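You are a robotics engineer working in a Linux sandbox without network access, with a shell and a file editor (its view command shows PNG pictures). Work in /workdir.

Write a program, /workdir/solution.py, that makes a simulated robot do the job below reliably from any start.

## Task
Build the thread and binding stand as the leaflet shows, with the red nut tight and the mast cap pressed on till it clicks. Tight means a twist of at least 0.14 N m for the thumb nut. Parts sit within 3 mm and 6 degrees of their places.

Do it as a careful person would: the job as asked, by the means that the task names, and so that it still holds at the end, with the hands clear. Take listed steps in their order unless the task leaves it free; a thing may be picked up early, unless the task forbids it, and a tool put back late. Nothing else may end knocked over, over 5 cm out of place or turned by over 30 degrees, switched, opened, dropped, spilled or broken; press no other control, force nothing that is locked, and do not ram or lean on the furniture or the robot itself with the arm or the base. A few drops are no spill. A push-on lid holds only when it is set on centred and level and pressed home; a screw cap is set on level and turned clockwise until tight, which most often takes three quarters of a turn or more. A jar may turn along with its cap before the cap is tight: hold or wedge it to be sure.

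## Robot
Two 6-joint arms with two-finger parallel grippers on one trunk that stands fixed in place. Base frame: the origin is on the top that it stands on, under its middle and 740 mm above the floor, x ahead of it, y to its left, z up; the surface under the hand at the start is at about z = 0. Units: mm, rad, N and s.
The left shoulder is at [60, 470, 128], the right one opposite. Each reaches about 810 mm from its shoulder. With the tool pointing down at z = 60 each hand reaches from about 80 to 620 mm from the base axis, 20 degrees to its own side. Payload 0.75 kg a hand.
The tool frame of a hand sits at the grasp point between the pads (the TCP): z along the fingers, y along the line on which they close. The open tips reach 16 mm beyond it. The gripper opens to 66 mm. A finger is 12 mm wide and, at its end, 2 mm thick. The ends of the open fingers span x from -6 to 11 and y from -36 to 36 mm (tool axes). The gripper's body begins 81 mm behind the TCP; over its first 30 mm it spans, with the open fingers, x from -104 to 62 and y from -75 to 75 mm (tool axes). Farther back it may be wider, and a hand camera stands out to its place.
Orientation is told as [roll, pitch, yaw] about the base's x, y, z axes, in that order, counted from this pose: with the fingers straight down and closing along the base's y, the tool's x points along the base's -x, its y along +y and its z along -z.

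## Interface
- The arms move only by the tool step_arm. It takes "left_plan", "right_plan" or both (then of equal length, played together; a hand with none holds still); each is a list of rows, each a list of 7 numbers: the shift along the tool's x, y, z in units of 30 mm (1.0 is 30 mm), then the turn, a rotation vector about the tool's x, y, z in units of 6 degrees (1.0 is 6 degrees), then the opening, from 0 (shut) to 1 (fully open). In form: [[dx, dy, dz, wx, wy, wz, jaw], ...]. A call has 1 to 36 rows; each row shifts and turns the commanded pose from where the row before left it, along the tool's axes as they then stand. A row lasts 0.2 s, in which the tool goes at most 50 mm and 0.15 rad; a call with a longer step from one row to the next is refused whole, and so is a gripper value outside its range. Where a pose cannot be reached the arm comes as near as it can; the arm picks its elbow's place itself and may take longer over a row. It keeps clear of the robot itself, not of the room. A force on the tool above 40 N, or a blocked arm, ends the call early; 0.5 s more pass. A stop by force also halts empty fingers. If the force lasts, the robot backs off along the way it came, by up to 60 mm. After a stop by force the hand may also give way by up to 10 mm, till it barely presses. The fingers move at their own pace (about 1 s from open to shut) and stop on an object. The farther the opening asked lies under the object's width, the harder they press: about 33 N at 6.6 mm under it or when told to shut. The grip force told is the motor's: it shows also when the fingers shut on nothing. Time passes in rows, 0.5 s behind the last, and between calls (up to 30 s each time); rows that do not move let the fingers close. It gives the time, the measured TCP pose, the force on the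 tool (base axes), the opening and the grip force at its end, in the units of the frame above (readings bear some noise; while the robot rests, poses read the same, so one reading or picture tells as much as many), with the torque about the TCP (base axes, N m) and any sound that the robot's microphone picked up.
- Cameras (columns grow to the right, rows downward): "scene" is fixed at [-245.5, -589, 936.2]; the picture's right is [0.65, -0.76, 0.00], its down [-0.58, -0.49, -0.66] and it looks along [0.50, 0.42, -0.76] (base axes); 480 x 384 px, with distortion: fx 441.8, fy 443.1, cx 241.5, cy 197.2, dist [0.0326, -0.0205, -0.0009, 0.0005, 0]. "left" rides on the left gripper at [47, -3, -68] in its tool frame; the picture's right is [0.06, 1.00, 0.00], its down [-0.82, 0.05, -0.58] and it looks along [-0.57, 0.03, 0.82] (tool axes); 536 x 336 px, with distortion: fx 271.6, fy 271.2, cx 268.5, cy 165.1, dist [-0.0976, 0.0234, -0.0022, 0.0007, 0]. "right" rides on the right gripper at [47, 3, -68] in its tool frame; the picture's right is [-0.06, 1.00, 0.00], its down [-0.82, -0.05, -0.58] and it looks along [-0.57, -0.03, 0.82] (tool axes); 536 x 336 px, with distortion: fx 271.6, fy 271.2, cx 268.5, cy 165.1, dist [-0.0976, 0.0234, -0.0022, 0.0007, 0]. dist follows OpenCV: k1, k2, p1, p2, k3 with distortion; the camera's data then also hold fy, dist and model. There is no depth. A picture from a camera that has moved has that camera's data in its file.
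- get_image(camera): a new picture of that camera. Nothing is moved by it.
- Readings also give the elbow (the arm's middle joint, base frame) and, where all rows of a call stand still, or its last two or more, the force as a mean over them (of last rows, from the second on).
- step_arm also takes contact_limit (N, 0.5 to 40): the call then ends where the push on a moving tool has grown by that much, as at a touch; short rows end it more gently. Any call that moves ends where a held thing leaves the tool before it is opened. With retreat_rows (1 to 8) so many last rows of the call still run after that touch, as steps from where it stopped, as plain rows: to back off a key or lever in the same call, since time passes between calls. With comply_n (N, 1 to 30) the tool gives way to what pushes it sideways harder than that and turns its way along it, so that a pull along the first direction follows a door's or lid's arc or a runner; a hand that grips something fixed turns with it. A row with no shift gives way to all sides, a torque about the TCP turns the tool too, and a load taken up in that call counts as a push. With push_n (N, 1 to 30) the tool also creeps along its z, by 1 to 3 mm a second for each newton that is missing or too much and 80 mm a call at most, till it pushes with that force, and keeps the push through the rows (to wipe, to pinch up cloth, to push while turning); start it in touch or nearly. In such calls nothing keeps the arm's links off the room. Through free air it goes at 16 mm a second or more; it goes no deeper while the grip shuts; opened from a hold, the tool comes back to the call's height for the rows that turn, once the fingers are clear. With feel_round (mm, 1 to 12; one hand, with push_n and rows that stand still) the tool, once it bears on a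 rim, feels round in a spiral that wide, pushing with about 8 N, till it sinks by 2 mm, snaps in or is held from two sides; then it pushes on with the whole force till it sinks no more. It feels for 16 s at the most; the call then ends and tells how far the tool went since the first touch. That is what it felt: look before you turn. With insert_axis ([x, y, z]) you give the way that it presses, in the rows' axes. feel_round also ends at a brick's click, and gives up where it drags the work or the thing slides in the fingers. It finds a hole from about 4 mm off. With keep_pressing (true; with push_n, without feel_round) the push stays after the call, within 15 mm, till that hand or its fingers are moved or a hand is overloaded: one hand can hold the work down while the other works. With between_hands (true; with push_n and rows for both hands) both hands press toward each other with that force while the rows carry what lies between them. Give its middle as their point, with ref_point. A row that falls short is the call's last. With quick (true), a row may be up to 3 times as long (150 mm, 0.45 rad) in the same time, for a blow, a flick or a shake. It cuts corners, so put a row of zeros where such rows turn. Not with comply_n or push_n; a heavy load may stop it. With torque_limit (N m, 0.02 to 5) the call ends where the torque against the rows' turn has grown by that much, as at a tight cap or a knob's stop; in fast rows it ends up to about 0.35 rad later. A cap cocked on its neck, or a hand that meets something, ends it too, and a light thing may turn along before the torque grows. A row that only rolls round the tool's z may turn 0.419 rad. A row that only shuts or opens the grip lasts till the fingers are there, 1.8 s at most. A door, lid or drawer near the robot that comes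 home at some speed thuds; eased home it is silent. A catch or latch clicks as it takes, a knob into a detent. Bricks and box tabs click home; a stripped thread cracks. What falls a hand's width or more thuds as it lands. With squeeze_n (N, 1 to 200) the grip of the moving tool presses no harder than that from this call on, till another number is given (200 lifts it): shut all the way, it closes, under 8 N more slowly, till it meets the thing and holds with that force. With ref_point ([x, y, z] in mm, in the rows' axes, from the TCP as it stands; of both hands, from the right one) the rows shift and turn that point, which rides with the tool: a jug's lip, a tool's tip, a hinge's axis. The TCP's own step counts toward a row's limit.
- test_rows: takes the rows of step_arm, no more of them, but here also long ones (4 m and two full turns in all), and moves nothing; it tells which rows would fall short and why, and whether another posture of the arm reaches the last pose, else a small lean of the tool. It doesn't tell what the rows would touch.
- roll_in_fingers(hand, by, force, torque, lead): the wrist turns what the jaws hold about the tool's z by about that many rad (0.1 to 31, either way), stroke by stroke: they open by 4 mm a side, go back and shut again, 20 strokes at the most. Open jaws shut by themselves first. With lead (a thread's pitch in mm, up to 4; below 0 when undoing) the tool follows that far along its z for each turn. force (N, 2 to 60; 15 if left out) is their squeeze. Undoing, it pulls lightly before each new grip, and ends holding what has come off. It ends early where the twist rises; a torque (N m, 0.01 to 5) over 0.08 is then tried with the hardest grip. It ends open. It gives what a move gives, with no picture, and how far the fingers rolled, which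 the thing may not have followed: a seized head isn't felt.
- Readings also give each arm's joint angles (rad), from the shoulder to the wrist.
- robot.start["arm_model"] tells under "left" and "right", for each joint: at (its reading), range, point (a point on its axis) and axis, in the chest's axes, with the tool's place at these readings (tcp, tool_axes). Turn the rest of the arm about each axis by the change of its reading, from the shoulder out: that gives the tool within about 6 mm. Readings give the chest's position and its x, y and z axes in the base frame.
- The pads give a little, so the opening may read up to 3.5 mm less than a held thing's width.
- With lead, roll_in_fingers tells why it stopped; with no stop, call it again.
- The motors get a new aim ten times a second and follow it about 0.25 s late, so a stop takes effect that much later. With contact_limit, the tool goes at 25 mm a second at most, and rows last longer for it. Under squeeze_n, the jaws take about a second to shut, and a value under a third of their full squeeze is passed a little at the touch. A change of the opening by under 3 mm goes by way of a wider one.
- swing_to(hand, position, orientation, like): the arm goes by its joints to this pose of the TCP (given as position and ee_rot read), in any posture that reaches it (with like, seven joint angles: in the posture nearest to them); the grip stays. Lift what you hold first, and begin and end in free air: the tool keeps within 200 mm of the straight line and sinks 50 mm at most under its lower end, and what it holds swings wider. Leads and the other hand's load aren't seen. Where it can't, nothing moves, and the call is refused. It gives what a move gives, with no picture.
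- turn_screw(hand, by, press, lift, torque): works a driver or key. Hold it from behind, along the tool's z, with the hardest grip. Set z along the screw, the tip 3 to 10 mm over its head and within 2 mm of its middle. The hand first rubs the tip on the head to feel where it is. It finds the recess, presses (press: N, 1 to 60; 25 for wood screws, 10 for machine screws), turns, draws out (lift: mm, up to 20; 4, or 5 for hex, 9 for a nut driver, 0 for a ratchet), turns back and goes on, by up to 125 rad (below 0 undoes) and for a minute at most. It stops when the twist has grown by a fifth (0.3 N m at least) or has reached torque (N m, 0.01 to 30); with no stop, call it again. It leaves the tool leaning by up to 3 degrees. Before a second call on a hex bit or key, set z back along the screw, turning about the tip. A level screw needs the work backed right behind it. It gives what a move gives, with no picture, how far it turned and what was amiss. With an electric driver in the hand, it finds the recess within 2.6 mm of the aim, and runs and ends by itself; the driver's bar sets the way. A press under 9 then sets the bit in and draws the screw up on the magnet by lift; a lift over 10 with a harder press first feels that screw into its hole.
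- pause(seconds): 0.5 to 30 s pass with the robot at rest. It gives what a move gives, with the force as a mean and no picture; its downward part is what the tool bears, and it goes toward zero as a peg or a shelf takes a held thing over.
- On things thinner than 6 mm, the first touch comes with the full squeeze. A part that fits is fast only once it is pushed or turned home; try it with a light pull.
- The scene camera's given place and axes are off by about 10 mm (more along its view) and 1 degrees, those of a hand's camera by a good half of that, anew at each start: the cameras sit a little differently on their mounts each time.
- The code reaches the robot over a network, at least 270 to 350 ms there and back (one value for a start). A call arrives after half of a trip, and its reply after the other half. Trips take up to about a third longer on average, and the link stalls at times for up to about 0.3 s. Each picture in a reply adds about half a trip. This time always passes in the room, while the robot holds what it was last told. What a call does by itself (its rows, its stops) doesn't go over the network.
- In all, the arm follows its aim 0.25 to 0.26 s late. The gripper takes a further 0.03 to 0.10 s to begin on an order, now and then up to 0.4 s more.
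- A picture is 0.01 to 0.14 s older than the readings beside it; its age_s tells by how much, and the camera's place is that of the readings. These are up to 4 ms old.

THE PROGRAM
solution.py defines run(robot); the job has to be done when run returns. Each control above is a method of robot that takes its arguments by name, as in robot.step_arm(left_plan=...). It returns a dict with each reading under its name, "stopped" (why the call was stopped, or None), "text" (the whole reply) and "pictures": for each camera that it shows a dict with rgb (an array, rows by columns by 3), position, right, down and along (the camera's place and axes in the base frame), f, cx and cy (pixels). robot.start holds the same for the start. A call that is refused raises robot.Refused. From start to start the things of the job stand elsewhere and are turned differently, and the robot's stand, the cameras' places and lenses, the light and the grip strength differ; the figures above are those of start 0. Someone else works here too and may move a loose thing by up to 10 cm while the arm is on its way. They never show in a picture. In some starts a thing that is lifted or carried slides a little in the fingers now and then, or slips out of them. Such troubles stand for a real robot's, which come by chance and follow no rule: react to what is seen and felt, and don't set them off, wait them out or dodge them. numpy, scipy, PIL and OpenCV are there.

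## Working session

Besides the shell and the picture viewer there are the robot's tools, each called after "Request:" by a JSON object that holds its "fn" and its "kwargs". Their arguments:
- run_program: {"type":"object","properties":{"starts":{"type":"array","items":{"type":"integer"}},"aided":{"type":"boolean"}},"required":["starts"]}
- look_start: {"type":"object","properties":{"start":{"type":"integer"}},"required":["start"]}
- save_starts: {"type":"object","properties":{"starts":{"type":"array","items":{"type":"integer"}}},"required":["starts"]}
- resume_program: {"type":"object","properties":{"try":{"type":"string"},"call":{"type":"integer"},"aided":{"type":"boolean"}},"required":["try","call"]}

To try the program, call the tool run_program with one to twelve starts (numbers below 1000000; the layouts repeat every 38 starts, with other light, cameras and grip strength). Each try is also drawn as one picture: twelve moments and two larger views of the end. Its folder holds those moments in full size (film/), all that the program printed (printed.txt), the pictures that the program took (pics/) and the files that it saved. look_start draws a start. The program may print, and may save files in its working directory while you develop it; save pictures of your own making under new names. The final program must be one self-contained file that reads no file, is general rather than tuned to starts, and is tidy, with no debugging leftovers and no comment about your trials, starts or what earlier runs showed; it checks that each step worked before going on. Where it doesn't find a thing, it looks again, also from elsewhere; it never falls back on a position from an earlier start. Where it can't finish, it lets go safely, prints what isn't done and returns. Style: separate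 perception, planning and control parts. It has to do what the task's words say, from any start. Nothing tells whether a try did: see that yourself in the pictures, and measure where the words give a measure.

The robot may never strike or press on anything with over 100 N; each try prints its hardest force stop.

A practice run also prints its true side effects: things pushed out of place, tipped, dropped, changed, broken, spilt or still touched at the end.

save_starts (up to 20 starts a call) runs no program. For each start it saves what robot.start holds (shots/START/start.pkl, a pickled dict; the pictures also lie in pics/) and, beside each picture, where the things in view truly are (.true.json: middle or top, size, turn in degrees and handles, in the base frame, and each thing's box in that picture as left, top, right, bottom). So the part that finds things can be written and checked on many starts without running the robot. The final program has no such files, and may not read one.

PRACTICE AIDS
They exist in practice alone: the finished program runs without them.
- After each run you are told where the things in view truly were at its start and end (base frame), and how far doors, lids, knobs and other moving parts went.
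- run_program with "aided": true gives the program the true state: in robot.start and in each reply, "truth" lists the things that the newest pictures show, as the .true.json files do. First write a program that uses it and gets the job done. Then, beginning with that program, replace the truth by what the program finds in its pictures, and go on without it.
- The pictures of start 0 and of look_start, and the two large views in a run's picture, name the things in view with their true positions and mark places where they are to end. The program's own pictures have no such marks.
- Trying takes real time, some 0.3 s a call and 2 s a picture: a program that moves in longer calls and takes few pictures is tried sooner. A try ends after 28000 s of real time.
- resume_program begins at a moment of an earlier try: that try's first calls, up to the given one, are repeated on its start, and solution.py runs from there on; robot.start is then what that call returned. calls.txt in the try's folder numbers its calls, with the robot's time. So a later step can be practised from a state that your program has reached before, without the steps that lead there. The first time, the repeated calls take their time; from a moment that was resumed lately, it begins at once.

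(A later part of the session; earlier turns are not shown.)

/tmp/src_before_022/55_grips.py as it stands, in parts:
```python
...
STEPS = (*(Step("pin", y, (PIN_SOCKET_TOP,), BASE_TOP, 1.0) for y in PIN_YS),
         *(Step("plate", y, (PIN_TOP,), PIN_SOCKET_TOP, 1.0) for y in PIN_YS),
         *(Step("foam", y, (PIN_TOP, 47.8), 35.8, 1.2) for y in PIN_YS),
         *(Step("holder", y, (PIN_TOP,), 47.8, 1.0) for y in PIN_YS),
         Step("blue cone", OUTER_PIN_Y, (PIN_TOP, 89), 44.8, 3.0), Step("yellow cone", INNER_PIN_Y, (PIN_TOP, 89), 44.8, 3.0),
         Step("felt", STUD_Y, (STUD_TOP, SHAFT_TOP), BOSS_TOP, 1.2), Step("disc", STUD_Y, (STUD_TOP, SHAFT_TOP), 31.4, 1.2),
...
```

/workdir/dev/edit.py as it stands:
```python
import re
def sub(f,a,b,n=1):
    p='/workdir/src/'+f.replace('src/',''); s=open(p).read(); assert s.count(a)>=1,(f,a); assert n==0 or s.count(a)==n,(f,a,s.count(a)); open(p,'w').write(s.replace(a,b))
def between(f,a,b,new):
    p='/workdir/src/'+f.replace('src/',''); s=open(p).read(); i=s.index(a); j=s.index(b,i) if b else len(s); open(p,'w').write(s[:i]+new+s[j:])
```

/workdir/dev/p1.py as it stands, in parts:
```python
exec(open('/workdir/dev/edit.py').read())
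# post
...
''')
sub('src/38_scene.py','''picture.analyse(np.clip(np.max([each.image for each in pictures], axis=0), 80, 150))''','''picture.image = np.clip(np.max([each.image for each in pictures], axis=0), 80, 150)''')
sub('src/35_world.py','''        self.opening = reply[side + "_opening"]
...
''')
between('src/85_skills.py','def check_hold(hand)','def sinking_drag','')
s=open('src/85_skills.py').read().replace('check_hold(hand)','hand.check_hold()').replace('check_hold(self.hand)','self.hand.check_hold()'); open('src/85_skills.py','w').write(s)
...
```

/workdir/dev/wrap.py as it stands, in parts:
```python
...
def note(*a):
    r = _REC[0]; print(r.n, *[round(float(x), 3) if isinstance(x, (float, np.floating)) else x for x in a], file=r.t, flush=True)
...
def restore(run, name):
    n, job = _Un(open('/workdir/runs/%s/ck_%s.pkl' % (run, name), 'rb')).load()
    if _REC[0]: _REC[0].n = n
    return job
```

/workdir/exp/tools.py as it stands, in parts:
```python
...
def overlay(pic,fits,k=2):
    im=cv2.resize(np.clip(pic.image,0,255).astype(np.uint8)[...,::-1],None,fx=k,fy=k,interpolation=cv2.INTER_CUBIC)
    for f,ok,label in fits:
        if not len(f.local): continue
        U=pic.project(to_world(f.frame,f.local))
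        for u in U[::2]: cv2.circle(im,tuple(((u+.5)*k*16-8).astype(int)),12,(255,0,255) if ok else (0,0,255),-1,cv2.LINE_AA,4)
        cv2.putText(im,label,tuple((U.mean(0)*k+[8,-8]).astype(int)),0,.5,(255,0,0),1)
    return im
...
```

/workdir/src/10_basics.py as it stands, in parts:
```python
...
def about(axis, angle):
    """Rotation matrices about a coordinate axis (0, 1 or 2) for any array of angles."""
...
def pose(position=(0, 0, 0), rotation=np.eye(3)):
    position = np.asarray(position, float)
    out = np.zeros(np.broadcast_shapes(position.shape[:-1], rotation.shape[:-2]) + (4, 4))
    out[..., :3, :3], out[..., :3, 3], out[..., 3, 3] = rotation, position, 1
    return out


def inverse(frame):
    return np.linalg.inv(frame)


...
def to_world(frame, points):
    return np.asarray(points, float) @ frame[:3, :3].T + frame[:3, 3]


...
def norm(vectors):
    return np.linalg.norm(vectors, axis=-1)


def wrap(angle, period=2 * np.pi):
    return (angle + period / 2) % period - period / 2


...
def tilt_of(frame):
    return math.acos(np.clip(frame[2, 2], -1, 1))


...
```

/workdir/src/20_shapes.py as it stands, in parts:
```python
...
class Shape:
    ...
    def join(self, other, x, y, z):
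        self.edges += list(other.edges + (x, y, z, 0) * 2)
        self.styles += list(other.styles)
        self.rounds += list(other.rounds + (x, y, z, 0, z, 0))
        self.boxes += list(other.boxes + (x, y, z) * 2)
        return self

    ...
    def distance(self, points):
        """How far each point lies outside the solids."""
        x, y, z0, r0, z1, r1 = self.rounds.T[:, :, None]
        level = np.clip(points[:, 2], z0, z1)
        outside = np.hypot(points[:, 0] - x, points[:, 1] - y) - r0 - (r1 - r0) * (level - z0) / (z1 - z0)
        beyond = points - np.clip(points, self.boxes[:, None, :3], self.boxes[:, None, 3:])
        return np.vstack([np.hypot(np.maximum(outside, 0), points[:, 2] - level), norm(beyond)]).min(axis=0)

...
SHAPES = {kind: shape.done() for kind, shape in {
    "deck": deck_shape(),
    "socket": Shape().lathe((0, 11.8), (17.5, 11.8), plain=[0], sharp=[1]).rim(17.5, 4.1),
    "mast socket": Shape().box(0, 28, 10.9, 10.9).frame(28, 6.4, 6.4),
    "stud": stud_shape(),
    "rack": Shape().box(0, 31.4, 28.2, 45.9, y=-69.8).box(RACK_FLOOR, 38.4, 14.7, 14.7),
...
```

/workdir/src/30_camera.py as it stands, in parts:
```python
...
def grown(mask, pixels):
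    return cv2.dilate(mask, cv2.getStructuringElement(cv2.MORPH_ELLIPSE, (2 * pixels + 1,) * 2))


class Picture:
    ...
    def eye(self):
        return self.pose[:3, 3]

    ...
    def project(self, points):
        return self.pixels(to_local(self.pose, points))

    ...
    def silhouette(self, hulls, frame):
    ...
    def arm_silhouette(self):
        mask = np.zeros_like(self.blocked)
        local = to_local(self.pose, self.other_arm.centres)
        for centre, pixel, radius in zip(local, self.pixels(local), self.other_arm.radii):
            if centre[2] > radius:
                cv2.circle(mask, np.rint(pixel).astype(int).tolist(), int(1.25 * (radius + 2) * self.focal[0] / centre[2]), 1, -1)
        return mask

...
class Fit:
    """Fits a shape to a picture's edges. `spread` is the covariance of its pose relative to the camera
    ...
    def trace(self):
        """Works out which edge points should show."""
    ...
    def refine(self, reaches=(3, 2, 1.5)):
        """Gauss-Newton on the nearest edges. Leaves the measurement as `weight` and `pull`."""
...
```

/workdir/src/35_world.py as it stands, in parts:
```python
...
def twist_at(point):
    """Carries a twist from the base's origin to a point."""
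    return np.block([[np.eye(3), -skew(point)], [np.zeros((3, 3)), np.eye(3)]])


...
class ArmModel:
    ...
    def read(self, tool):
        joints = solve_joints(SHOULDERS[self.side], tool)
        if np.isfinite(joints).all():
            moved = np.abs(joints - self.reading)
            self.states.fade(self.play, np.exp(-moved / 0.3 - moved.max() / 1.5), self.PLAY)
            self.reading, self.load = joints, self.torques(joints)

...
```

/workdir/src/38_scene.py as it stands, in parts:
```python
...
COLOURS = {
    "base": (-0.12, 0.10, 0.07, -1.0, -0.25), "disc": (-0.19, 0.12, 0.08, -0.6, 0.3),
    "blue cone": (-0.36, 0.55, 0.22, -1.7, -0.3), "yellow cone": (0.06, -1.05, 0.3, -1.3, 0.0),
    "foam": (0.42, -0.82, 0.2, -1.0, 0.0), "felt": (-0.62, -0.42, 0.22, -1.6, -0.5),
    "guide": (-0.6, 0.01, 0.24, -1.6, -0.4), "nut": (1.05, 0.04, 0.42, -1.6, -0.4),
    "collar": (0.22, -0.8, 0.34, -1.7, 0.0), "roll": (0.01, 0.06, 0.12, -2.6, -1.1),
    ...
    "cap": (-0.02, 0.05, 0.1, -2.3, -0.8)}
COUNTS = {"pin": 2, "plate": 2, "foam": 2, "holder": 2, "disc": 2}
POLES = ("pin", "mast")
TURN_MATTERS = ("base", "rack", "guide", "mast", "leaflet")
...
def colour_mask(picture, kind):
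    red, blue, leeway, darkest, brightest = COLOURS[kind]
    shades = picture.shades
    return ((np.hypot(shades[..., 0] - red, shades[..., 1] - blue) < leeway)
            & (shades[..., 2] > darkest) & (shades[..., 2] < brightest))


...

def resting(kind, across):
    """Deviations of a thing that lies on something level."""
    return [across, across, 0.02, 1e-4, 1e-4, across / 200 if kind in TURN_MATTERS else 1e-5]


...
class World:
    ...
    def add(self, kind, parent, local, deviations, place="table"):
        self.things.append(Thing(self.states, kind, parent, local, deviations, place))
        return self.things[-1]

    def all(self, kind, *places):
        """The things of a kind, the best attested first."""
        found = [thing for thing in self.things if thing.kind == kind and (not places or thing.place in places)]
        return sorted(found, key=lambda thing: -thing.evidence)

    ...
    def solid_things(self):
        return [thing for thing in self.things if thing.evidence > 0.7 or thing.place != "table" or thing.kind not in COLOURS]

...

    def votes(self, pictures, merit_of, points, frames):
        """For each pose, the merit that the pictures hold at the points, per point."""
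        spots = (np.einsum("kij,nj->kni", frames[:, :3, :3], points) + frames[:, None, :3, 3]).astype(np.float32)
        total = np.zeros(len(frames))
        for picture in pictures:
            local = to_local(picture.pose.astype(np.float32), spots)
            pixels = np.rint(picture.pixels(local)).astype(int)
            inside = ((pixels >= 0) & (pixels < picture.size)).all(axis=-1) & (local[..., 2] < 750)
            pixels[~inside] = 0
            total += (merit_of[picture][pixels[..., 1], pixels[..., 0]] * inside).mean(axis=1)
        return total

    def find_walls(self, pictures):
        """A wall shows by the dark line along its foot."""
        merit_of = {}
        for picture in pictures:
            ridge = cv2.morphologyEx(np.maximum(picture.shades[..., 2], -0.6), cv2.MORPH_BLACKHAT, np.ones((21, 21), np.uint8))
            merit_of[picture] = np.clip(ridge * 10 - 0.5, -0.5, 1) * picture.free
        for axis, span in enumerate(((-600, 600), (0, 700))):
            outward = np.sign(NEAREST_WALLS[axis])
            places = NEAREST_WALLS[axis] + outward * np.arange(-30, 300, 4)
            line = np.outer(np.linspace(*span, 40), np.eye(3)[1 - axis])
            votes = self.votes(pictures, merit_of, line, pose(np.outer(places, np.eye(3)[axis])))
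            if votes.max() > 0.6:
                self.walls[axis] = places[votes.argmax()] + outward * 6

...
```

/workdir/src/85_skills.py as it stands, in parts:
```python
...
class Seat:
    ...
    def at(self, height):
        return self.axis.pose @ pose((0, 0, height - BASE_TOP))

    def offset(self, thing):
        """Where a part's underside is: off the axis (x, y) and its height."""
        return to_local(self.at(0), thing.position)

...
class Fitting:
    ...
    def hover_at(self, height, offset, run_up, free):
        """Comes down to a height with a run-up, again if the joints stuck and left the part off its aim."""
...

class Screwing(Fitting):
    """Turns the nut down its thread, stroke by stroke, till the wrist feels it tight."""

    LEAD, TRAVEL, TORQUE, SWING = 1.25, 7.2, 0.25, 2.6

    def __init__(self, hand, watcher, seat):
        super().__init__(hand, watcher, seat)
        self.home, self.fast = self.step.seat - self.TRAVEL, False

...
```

```bash
cd /workdir; tail -n +1 /tmp/mon.txt | awk 'NR%6==0' | tr '\n' ';'; echo; grep -E "SETBACK|TEXT|centred|placed (blue|yel|nut)|down (blue|yel)|proof" runs/023_*/trace.txt | cut -c10-170; grep DROP runs/023_*/trace.txt | cut -c10-130
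```

```text
00:05:32 1281 1.31;00:08:34 2327 20.73;00:11:37 2689 22.63;00:14:38 2771 8.24;00:17:39 2739 3.62;00:20:39 2862 6.16;00:23:41 2462 7.80;00:26:42 1264 2.31;00:29:42 1050 0.26;00:32:42 1041 0.11;00:35:42 812 0.12;00:38:43 384 0.21;
start0/trace.txt:219 down yellow cone [ 4.01 -2.23 45.04] [-0.43  0.19] 12.1
start0/trace.txt:221 centred [ 0.13  0.73 48.31] [0.2  0.05]
start0/trace.txt:224 centred down [ 0.85 -0.62 45.2 ] [0.03 0.02]
start0/trace.txt:229 placed yellow cone 2 True [-0.72  0.79 45.46] [-0.17  0.1 ]
start0/trace.txt:285   TEXT stopped in row 29 (right hand): the torque grew by the amount asked; the commanded pose is now the measured one 
start0/trace.txt:288 proof [0.0, 0.19, 0.41, 0.44]
start0/trace.txt:294 placed nut 1 True [-0.03 -0.09 85.88] [-0.03 -0.52]
start11/trace.txt:372 down blue cone [ 0.61 -1.36 45.33] [-0.09 -0.39] 9.6
start11/trace.txt:374 centred [-0.47  0.08 49.72] [0.05 0.13]
start11/trace.txt:376 centred down [ 1.31 -0.59 45.71] [-0.19  0.34]
start11/trace.txt:381 placed blue cone 2 True [ 0.98 -0.27 45.51] [0.25 0.58]
start11/trace.txt:415 down yellow cone [ 0.93 -1.27 46.17] [-1.01 -0.8 ] 8.7
start11/trace.txt:417 centred [-0.55  0.74 49.47] [0.1 0.2]
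start11/trace.txt:421 centred down [ 0.05 -0.05 46.17] [0.21 0.23]
start11/trace.txt:426 placed yellow cone 2 True [ 0.43  1.15 45.63] [-0.28  0.11]
start28/trace.txt:119   TEXT stopped in row 16 (right hand): the torque grew by the amount asked; the commanded pose is now the measured one 
start28/trace.txt:121 proof [0.0, 0.35, 0.33]
start28/trace.txt:127 placed nut 1 True [ 0.   -0.06 85.11] [ 0.05 -0.19]
start3/trace.txt:360 down blue cone [ 0.4  -3.45 45.44] [-1.83  1.33] 10.4
start3/trace.txt:362 centred [-0.56  0.38 48.43] [-0.04 -0.17]
start3/trace.txt:364 centred down [ 0.61 -1.15 45.8 ] [-0.24  0.05]
start3/trace.txt:369 placed blue cone 2 True [-1.67  0.35 45.74] [-0.08  0.39]
start3/trace.txt:404 down yellow cone [ 1.44 -1.38 45.14] [ 0.05 -0.28] 6.2
start3/trace.txt:408 centred [-0.88 -0.33 50.94] [-0.1   0.23]
start3/trace.txt:415 centred down [ 1.48 -2.77 44.86] [-0.24  0.75]
start3/trace.txt:420 placed yellow cone 2 True [ 0.89 -1.51 45.05] [ 0.08 -0.46]
start12/trace.txt:117 DROP plate 3 22 [366.82 321.94 154.22] thud
start12/trace.txt:136 DROP holder 17 20 [336.98 -26.34 159.22] thud
start12/trace.txt:154 DROP blue cone 1 11 [272.61 215.13  79.78] 
start12/trace.txt:170 DROP yellow cone 2 24 [456.68 342.85  78.67] 
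start12/trace.txt:188 DROP disc 3 15 [ 462.16 -300.35   73.4 ] 
start12/trace.txt:208 DROP mast 2 14 [424.86 115.43  56.68] 
start12/trace.txt:227 DROP cap 6 11 [324.88  -2.39 220.34] thud
start16/trace.txt:54 DROP pin 3 7 [335.72  94.52  55.69] 
start16/trace.txt:74 DROP pin 3 11 [396.94  34.76  50.93] 
start16/trace.txt:92 DROP holder 0 13 [ 411.84 -154.29   44.11] 
start16/trace.txt:111 DROP holder 3 14 [ 224.84 -186.61   83.49] 
start16/trace.txt:129 DROP blue cone 5 11 [340.41 188.74 102.05] 
start16/trace.txt:147 DROP collar 0 9 [431.19 -41.35  57.23] 
start16/trace.txt:166 DROP nut 8 11 [ 293.77 -166.66  133.95] thud
start16/trace.txt:184 DROP mast 10 13 [305.04  44.18  63.86] 
start17/trace.txt:90 DROP pin 12 16 [345.55  27.62  84.83] 
start17/trace.txt:109 DROP plate 1 12 [127.18  83.6   54.15] 
start17/trace.txt:130 DROP holder 5 11 [338.49 134.57 153.54] thud
start17/trace.txt:146 DROP yellow cone 4 15 [359.04 268.81 102.03] thud
start17/trace.txt:164 DROP disc 2 15 [ 501.66 -258.04   65.72] 
start17/trace.txt:180 DROP guide 4 14 [471.71  46.94 115.79] 
start17/trace.txt:200 DROP cap 4 13 [421.32  -3.32 120.11] 
start17/trace.txt:218 DROP mast 7 15 [401.65 136.07  59.79] 
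start18/trace.txt:54 DROP pin 3 10 [452.59  -5.77  84.78] 
start18/trace.txt:72 DROP pin 7 11 [358.3  -63.04  52.51] 
start18/trace.txt:93 DROP holder 1 10 [ 180.58 -133.89   57.36] 
start18/trace.txt:112 DROP blue cone 0 14 [197.53 282.88  54.56] 
start18/trace.txt:131 DROP roll 15 18 [ 333.33 -221.22  133.93] 
start18/trace.txt:147 DROP nut 5 11 [ 351.45 -216.96  140.44] 
start18/trace.txt:165 DROP mast 9 17 [354.61  17.41  85.83] 
start18/trace.txt:184 DROP cap 5 11 [296.42 -74.1  195.85] thud
start22/trace.txt:54 DROP pin 1 7 [431.33  25.3   58.49] 
start22/trace.txt:74 DROP plate 2 23 [489.36 221.77 137.61] 
start22/trace.txt:94 DROP holder 0 12 [518.58 -86.1   56.83] 
start22/trace.txt:112 DROP yellow cone 14 25 [233.65  87.36 261.81] thud
start22/trace.txt:130 DROP disc 5 16 [ 435.85 -314.32   93.45] 
start22/trace.txt:146 DROP collar 9 12 [ 324.76 -224.36  133.95] thud
start22/trace.txt:164 DROP mast 4 7 [344.95  -9.02  63.86] 
start22/trace.txt:185 DROP cap 13 17 [299.5  -18.77 255.08] thud
start28/trace.txt:139 DROP pin 3 6 [361.93  97.71  55.15] 
start28/trace.txt:157 DROP pin 13 16 [343.69 -21.99  69.76] 
start28/trace.txt:177 DROP mast 13 19 [343.71  52.32  97.83] 
start28/trace.txt:196 DROP cap 0 18 [ 196.29 -205.32   42.07] 
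start5/trace.txt:54 DROP pin 10 14 [350.45  86.21  57.25] 
start5/trace.txt:70 DROP plate 5 8 [320.22  98.17 125.77] 
start5/trace.txt:89 DROP holder 6 15 [197.41 -14.23  74.98] 
start5/trace.txt:107 DROP blue cone 4 24 [502.17 266.55 197.13] thud
start5/trace.txt:125 DROP disc 0 15 [ 479.23 -391.29   43.66] 
start5/trace.txt:160 DROP nut 2 10 [ 288.85 -132.96   96.53] 
start5/trace.txt:178 DROP mast 4 13 [406.21  97.75  58.45] 
start5/trace.txt:197 DROP cap 0 12 [174.8  -61.64  64.45] 
start6/trace.txt:54 DROP pin 3 7 [380.25  41.99  56.52] 
start6/trace.txt:74 DROP pin 3 15 [452.76 -20.59  55.7 ] 
start6/trace.txt:93 DROP foam 3 11 [192.59  72.03  76.88] 
start6/trace.txt:112 DROP holder 1 6 [277.25 -48.86  80.72] 
start6/trace.txt:130 DROP yellow cone 16 19 [353.04 -57.84 134.42] thud
start6/trace.txt:148 DROP roll 8 15 [ 364.55 -257.23  129.85] 
start6/trace.txt:164 DROP collar 6 11 [ 332.68 -218.07  149.  ] thud
start6/trace.txt:180 DROP guide 3 15 [ 481.7  -155.53   84.93] 
start6/trace.txt:198 DROP mast 10 17 [351.66   8.29  81.89] 
start8/trace.txt:54 DROP pin 5 23 [411.5  118.51 232.02] thud
start8/trace.txt:70 DROP plate 28 31 [331.85  25.64 160.08] thud
start8/trace.txt:89 DROP holder 2 10 [281.     1.17  78.68] 
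start8/trace.txt:108 DROP blue cone 8 11 [343.05 168.05 130.56] 
start8/trace.txt:124 DROP yellow cone 19 23 [314.39  54.57 164.33] thud
start8/trace.txt:142 DROP felt 4 16 [ 435.59 -294.55   80.  ] 
start8/trace.txt:184 DROP nut 4 12 [190.75 -81.36  98.31] 
start8/trace.txt:200 DROP cap 5 21 [ 397.42 -249.18   79.35] 
```

```bash
cd /workdir && pkill -f "sleep 30"; cat > dev/p3.py <<'E'
exec(open('/workdir/dev/edit.py').read())
between('85_skills.py','''        self.hover_at(self.step.seat + 4.5''','''class Screwing''','''        self.hover_at(self.step.seat + 2, (0, 0), 14, True)
        note('centred', self.seat.offset(self.thing), (inverse(self.seat.at(0)) @ self.thing.pose)[:2, 2] * 57)


''')
sub('85_skills.py','norm(miss[:2]) < 2.3','norm(miss[:2]) < 2.0')
E
python dev/p3.py; cat > dev/fl.py <<'E'
exec(open('/workdir/dev/lib.py').read()); exec(open('/workdir/dev/wrap.py').read()); note=lambda *a:None
def cases(kinds=None,runs='023_*'):
    for d in sorted(glob.glob('/workdir/runs/'+runs)):
        for l in open(d+'/trace.txt'):
            w=l.split()
            if len(w)>2 and w[1]=='CHECKPOINT' and w[2][0]=='f' and (kinds is None or STEPS[int(w[2][1:])].kind in kinds): yield d.split('/')[-1],w[2]
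def sheet(ims,cols,path='/workdir/v/a.png'):
    ims=list(ims)+[ims[0]*0]*(-len(ims)%cols); cv2.imwrite(path,np.vstack([np.hstack(ims[i:i+cols]) for i in range(0,len(ims),cols)]))
E
cat > dev/f1.py <<'E'
exec(open('/workdir/dev/fl.py').read())
ims=[]
for run,ck in list(cases(sys.argv[1].split(',')))[int(sys.argv[2]):int(sys.argv[3])]:
    job=restore(run,ck)
    for p in job.pics:
        im=np.clip(p.image,0,255).astype(np.uint8)[...,::-1].copy(); cv2.putText(im,run[4:]+ck,(2,12),0,.5,(0,0,255)); ims.append(im)
sheet(ims,3)
E
python dev/f1.py pin 0 5
```

```text
(no output)
```

View /workdir/v/a.png

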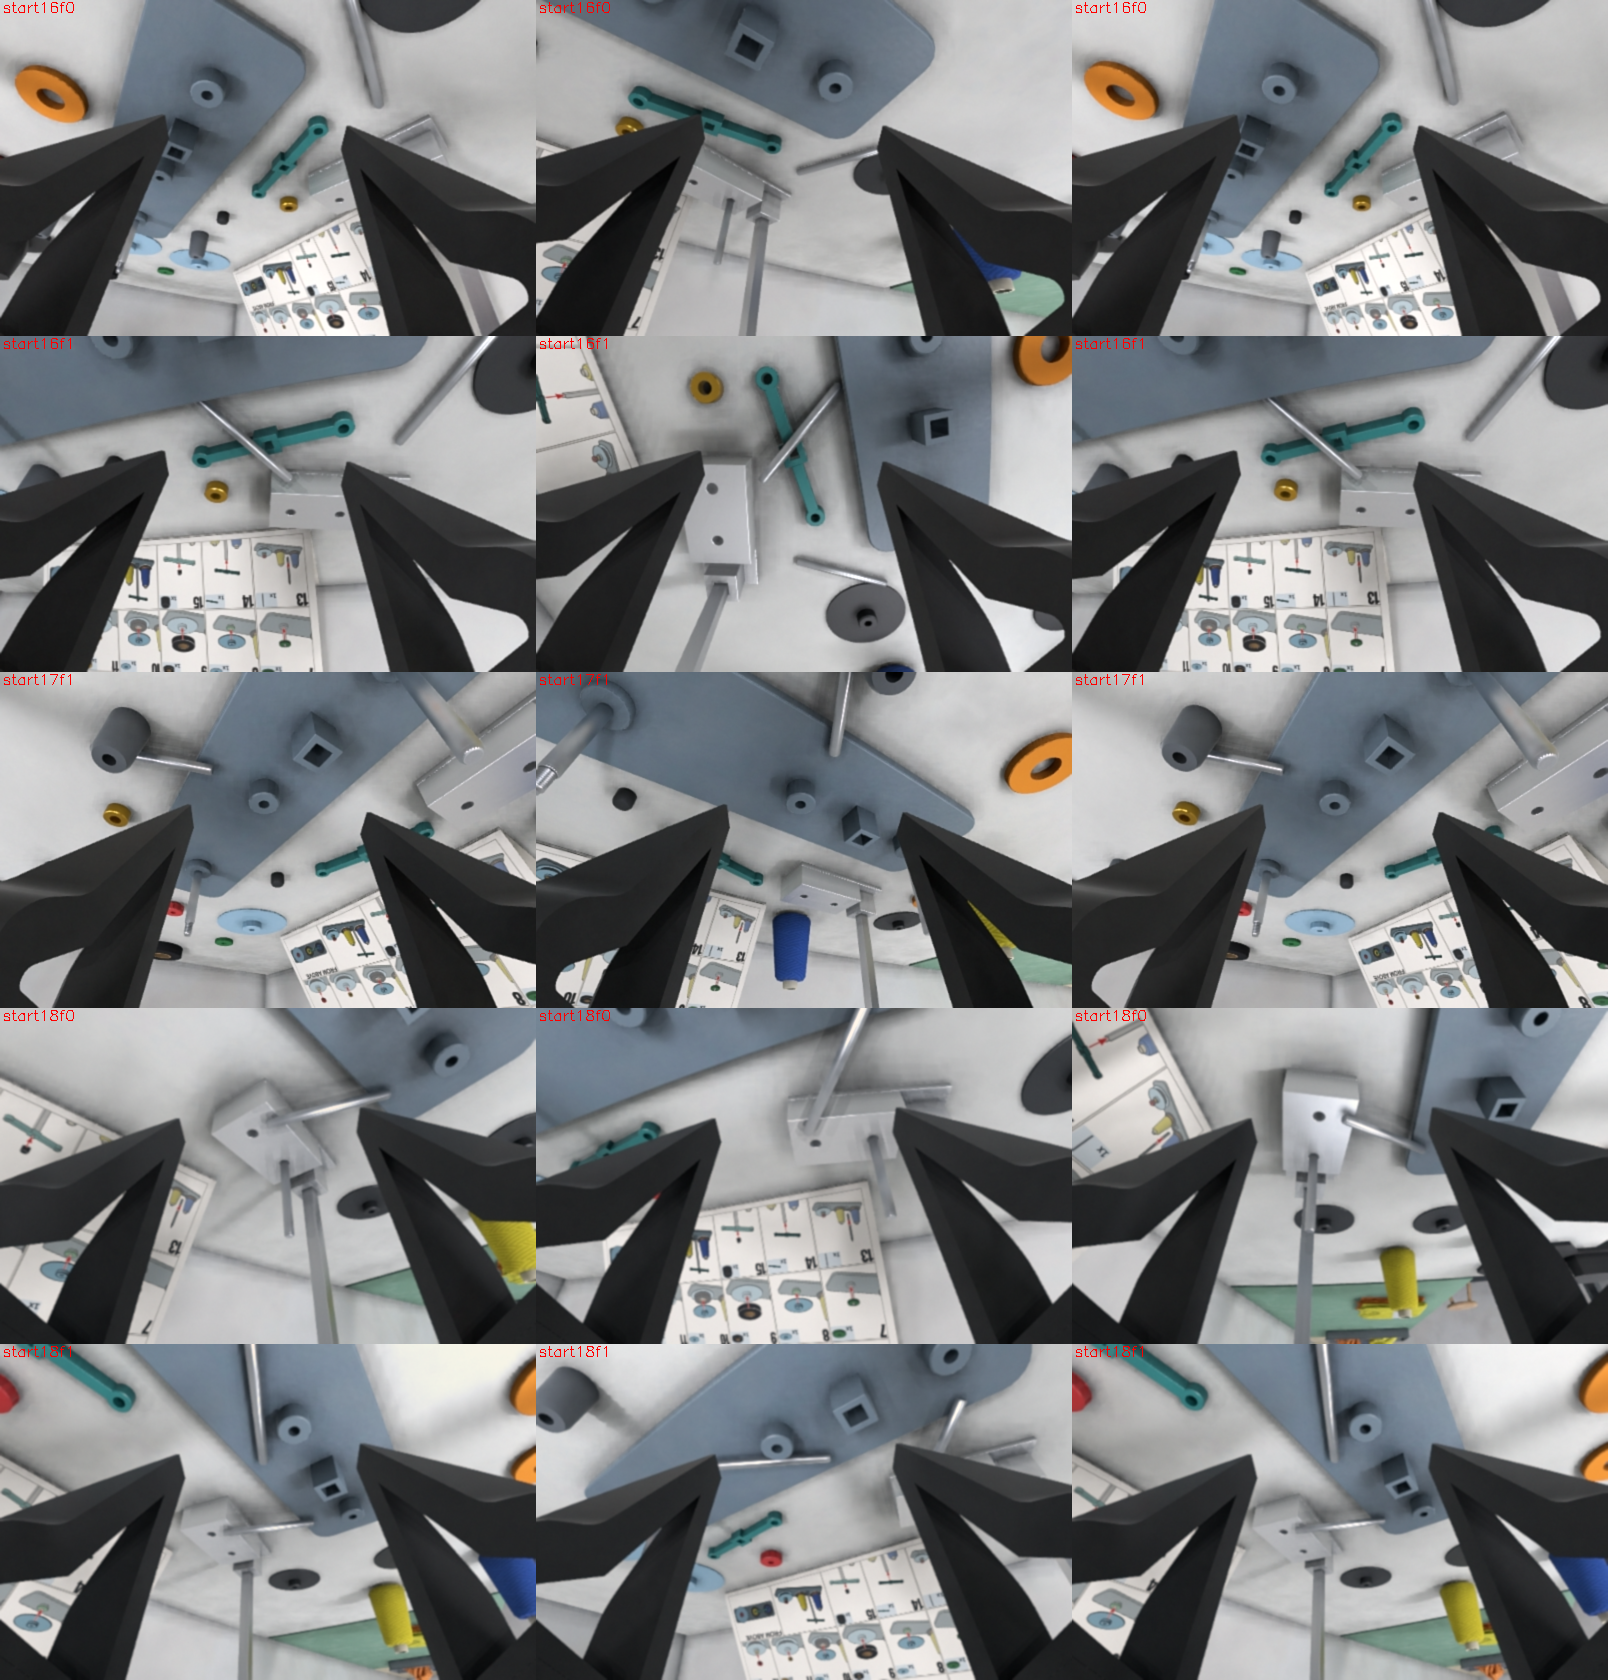

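```bash
cd /workdir && cat > src/39_fallen.py <<'E'


# ======================================================================================
# Perception 4: a part that has fallen, and may lie in any pose and on top of other things
# ======================================================================================

def turned_over(kind):
    """Turns a part end for end about its middle."""
    return pose(2 * SHAPES[kind].centre, about(0, np.pi))


def stray_merit(picture, kind, solids):
    """Per pixel: 1 where it may show a stray part of this kind, -1 where it does not, 0 where it cannot tell."""
    shape, image = SHAPES[kind], np.clip(picture.image, 0, 255).astype(np.uint8)
    window = 2 * int(min(1.6 * np.median(shape.high - shape.low), 110)) + 9
    marks = colour_mask(picture, kind) & (cv2.absdiff(image, cv2.medianBlur(image, window)).max(axis=2) > 14)
    merit = np.where(marks, 1.0, -1.0) * ((picture.blocked | picture.arm_silhouette()) == 0)
    for solid, frame in solids:
        area = grown(picture.silhouette(solid.hulls, frame), 2) > 0
        if area.any() and solid is not SHAPES["deck"]:
            merit[area] = np.maximum(merit[area], 0) * (marks[area].mean() < 0.15)
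    return cv2.GaussianBlur(merit, (0, 0), 1.2)


def likely_poses(world, pictures, kind, spot, solids):
    """A few distinct poses near a spot in which the part covers the most merit: a random search that narrows."""
    shape, random = SHAPES[kind], np.random.default_rng(0)
    merit_of = {picture: stray_merit(picture, kind, solids) for picture in pictures}
    points = random.uniform(shape.low, shape.high, (400, 3))
    points = points[shape.distance(points) == 0][:36] - shape.centre
    span = np.arange(-260, 261, 5.0)
    grid = np.stack(np.meshgrid(spot[0] + span, spot[1] + span, np.arange(4, 95, 8.0)), axis=-1).reshape(-1, 3)
    grid = grid[(grid[:, 0] < world.walls[0] - 15) & (grid[:, 1] > world.walls[1] + 15)]
    seeds = grid[np.argsort(-votes(pictures, merit_of, np.zeros((1, 3)), pose(grid)))[:800]]
    tilts = random.integers(0, 2, 8000) * np.pi / 2 + random.normal(0, 0.15, 8000)
    frames = pose(np.repeat(seeds, 10, axis=0), about(2, random.uniform(0, 2 * np.pi, 8000)) @ about(1, tilts))
    for scale in np.geomspace(0.3, 0.02, 10):
        sunk = np.minimum(frames[:, 2, :3] @ points.T + frames[:, 2, 3:], 0).min(axis=1)
        merit = votes(pictures, merit_of, points, frames) + 0.05 * sunk
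        order = np.argsort(-merit)
        leaders, pool = [], order
        while len(pool) and len(leaders) < 5:
            near = norm(frames[pool, :3, 3] - frames[pool[0], :3, 3]) < 10 + 0.6 * shape.radius
            leaders.append(pool[near][:8])
            pool = pool[~near]
        best = [frames[group[0]] @ pose(-shape.centre) for group in leaders if merit[group[0]] > 0.3]
        parents = frames[np.concatenate(leaders)]
        shifts = random.normal(0, scale, (30 * len(parents), 3)) * (10 + 0.5 * (shape.high - shape.centre))
        turns = Rotation.from_rotvec(random.normal(0, scale * 25 / min(shape.radius, 60), shifts.shape)).as_matrix()
        frames = np.vstack([parents, np.repeat(parents, 30, axis=0) @ pose(shifts, turns)])
    return best


def polish(pictures, shape, frame, solids):
    """Fits a pose to the edges in all pictures in turn; returns how well they bear it out, and the pose."""
    for reaches, shift in (((7, 4), 3.0), ((4, 3), 2.0), ((3, 2), 1.0), ((2, 1.5), 0.5)):
        fits = []
        for picture in pictures:
            carry = twist_at(-frame[:3, :3] @ shape.centre)
            spread = carry @ np.diag(np.square([shift] * 3 + [shift / min(shape.radius, 40)] * 3)) @ carry.T
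            fit = Fit(picture, shape, frame, spread, solids)
            if fit.refine(reaches):
                frame = fit.frame
                fits.append(fit)
    return sum(fit.match * fit.share for fit in fits) / (0.7 + sum(fit.share for fit in fits)), frame


def find_fallen(world, pictures, kind, spot):
    """Adds the part to the world if pictures from several sides show it near a spot; returns it or None."""
    solids = [(thing.shape, thing.pose) for thing in world.solid_things()] + world.fixtures
    options = []
    for guess in likely_poses(world, pictures, kind, spot, solids):
        for frame in (guess, guess @ turned_over(kind)):
            match, frame = polish(pictures, SHAPES[kind], frame, solids)
            options.append((match + 0.03 * frame[2, 2], frame))
    match, frame = max(options, key=lambda option: option[0], default=(0, None))
    world.options = options
    if match > 0.3:
        return world.add(kind, None, frame, [1.5, 1.5, 1.5, 0.04, 0.04, 0.1 if kind in TURN_MATTERS else 1e-5])
E
cat > dev/p4.py <<'E'
exec(open('/workdir/dev/edit.py').read())
s=open('src/38_scene.py').read()
i=s.index('    def votes(self'); j=s.index('    def find_walls')
body=s[i:j]; s=s[:i]+s[j:]
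body='\n'.join(l[4:] for l in body.split('\n')).replace('votes(self, ','votes(')
s=s.replace('def resting(kind',body+'\ndef resting(kind').replace('votes = self.votes(','score = votes(').replace('self.votes(','votes(').replace('votes.max()','score.max()').replace('votes.argmax()','score.argmax()')
s=s.replace('''leeway, darkest, brightest = COLOURS[kind]''','''leeway, darkest, brightest = COLOURS.get(kind, STEEL)''').replace('COUNTS = {','STEEL = (-0.01, 0.03, 0.07, -1.3, 0.4)\nCOUNTS = {')
open('src/38_scene.py','w').write(s)
E
python dev/p4.py; cat > dev/f2.py <<'E'
exec(open('/workdir/dev/fl.py').read())
ims=[]
for run,ck in list(cases(sys.argv[1].split(',')))[int(sys.argv[2]):int(sys.argv[3])]:
    job=restore(run,ck); w=job.world; kind=job.kind; t0=time.time()
    known=[t for t in w.all(kind,'table') if t.evidence>1.2]
    pics=job.pics[:2] if norm(job.pics[0].eye-job.pics[-1].eye)<20 else job.pics
    near=[t for t in w.all(kind,'table') if t.part.start>max([0]+[u.part.start for u in w.things if u.kind=='stud'])]
    w.things=[t for t in w.things if t not in near]
    t=find_fallen(w,pics,kind,job.at)
    print(run,ck,kind,[(round(n.evidence,1),n.position) for n in near],'->',t and (to_world(t.pose,t.shape.centre),round(tilt_of(t.pose)*57)),np.array([o[0] for o in w.options]),round(time.time()-t0,1))
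    best=max(w.options,key=lambda o:o[0])[1] if w.options else None
    solids=[(x.shape,x.pose) for x in w.solid_things() if x is not t]+w.fixtures
    for p in pics[:2]:
        fits=[(Fit(p,SHAPES[kind],best,np.eye(6)),t is not None,'')] if best is not None else []
        im=overlay(p,fits,2); m=np.uint8(127+127*stray_merit(p,kind,solids))
        c=np.clip(p.project(to_world(best,SHAPES[kind].centre) if best is not None else job.at*(1,1,0)),(100,84),(436,252)).astype(int)
        im=im[2*c[1]-168:2*c[1]+168,2*c[0]-200:2*c[0]+200].copy(); cv2.putText(im,run[4:]+ck,(2,12),0,.5,(0,0,255)); ims.append(im)
        if len(sys.argv)>4: ims.append(cv2.cvtColor(cv2.resize(m,(400,336)),cv2.COLOR_GRAY2BGR))
sheet(ims,4)
E
python dev/f2.py pin 0 12
```

```text
Traceback (most recent call last):
  File "/workdir/dev/f2.py", line 9, in <module>
    t=find_fallen(w,pics,kind,job.at)
  File "/workdir/src/39_fallen.py", line 72, in find_fallen
    for guess in likely_poses(world, pictures, kind, spot, solids):
                 ~~~~~~~~~~~~^^^^^^^^^^^^^^^^^^^^^^^^^^^^^^^^^^^^^
  File "/workdir/src/39_fallen.py", line 32, in likely_poses
    grid = np.stack(np.meshgrid(spot[0] + span, spot[1] + span, np.arange(4, 95, 8.0)), axis=-1).reshape(-1, 3)
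                                ~~~~~~~~^~~~~~
ValueError: operands could not be broadcast together with shapes (4,) (105,) 
```

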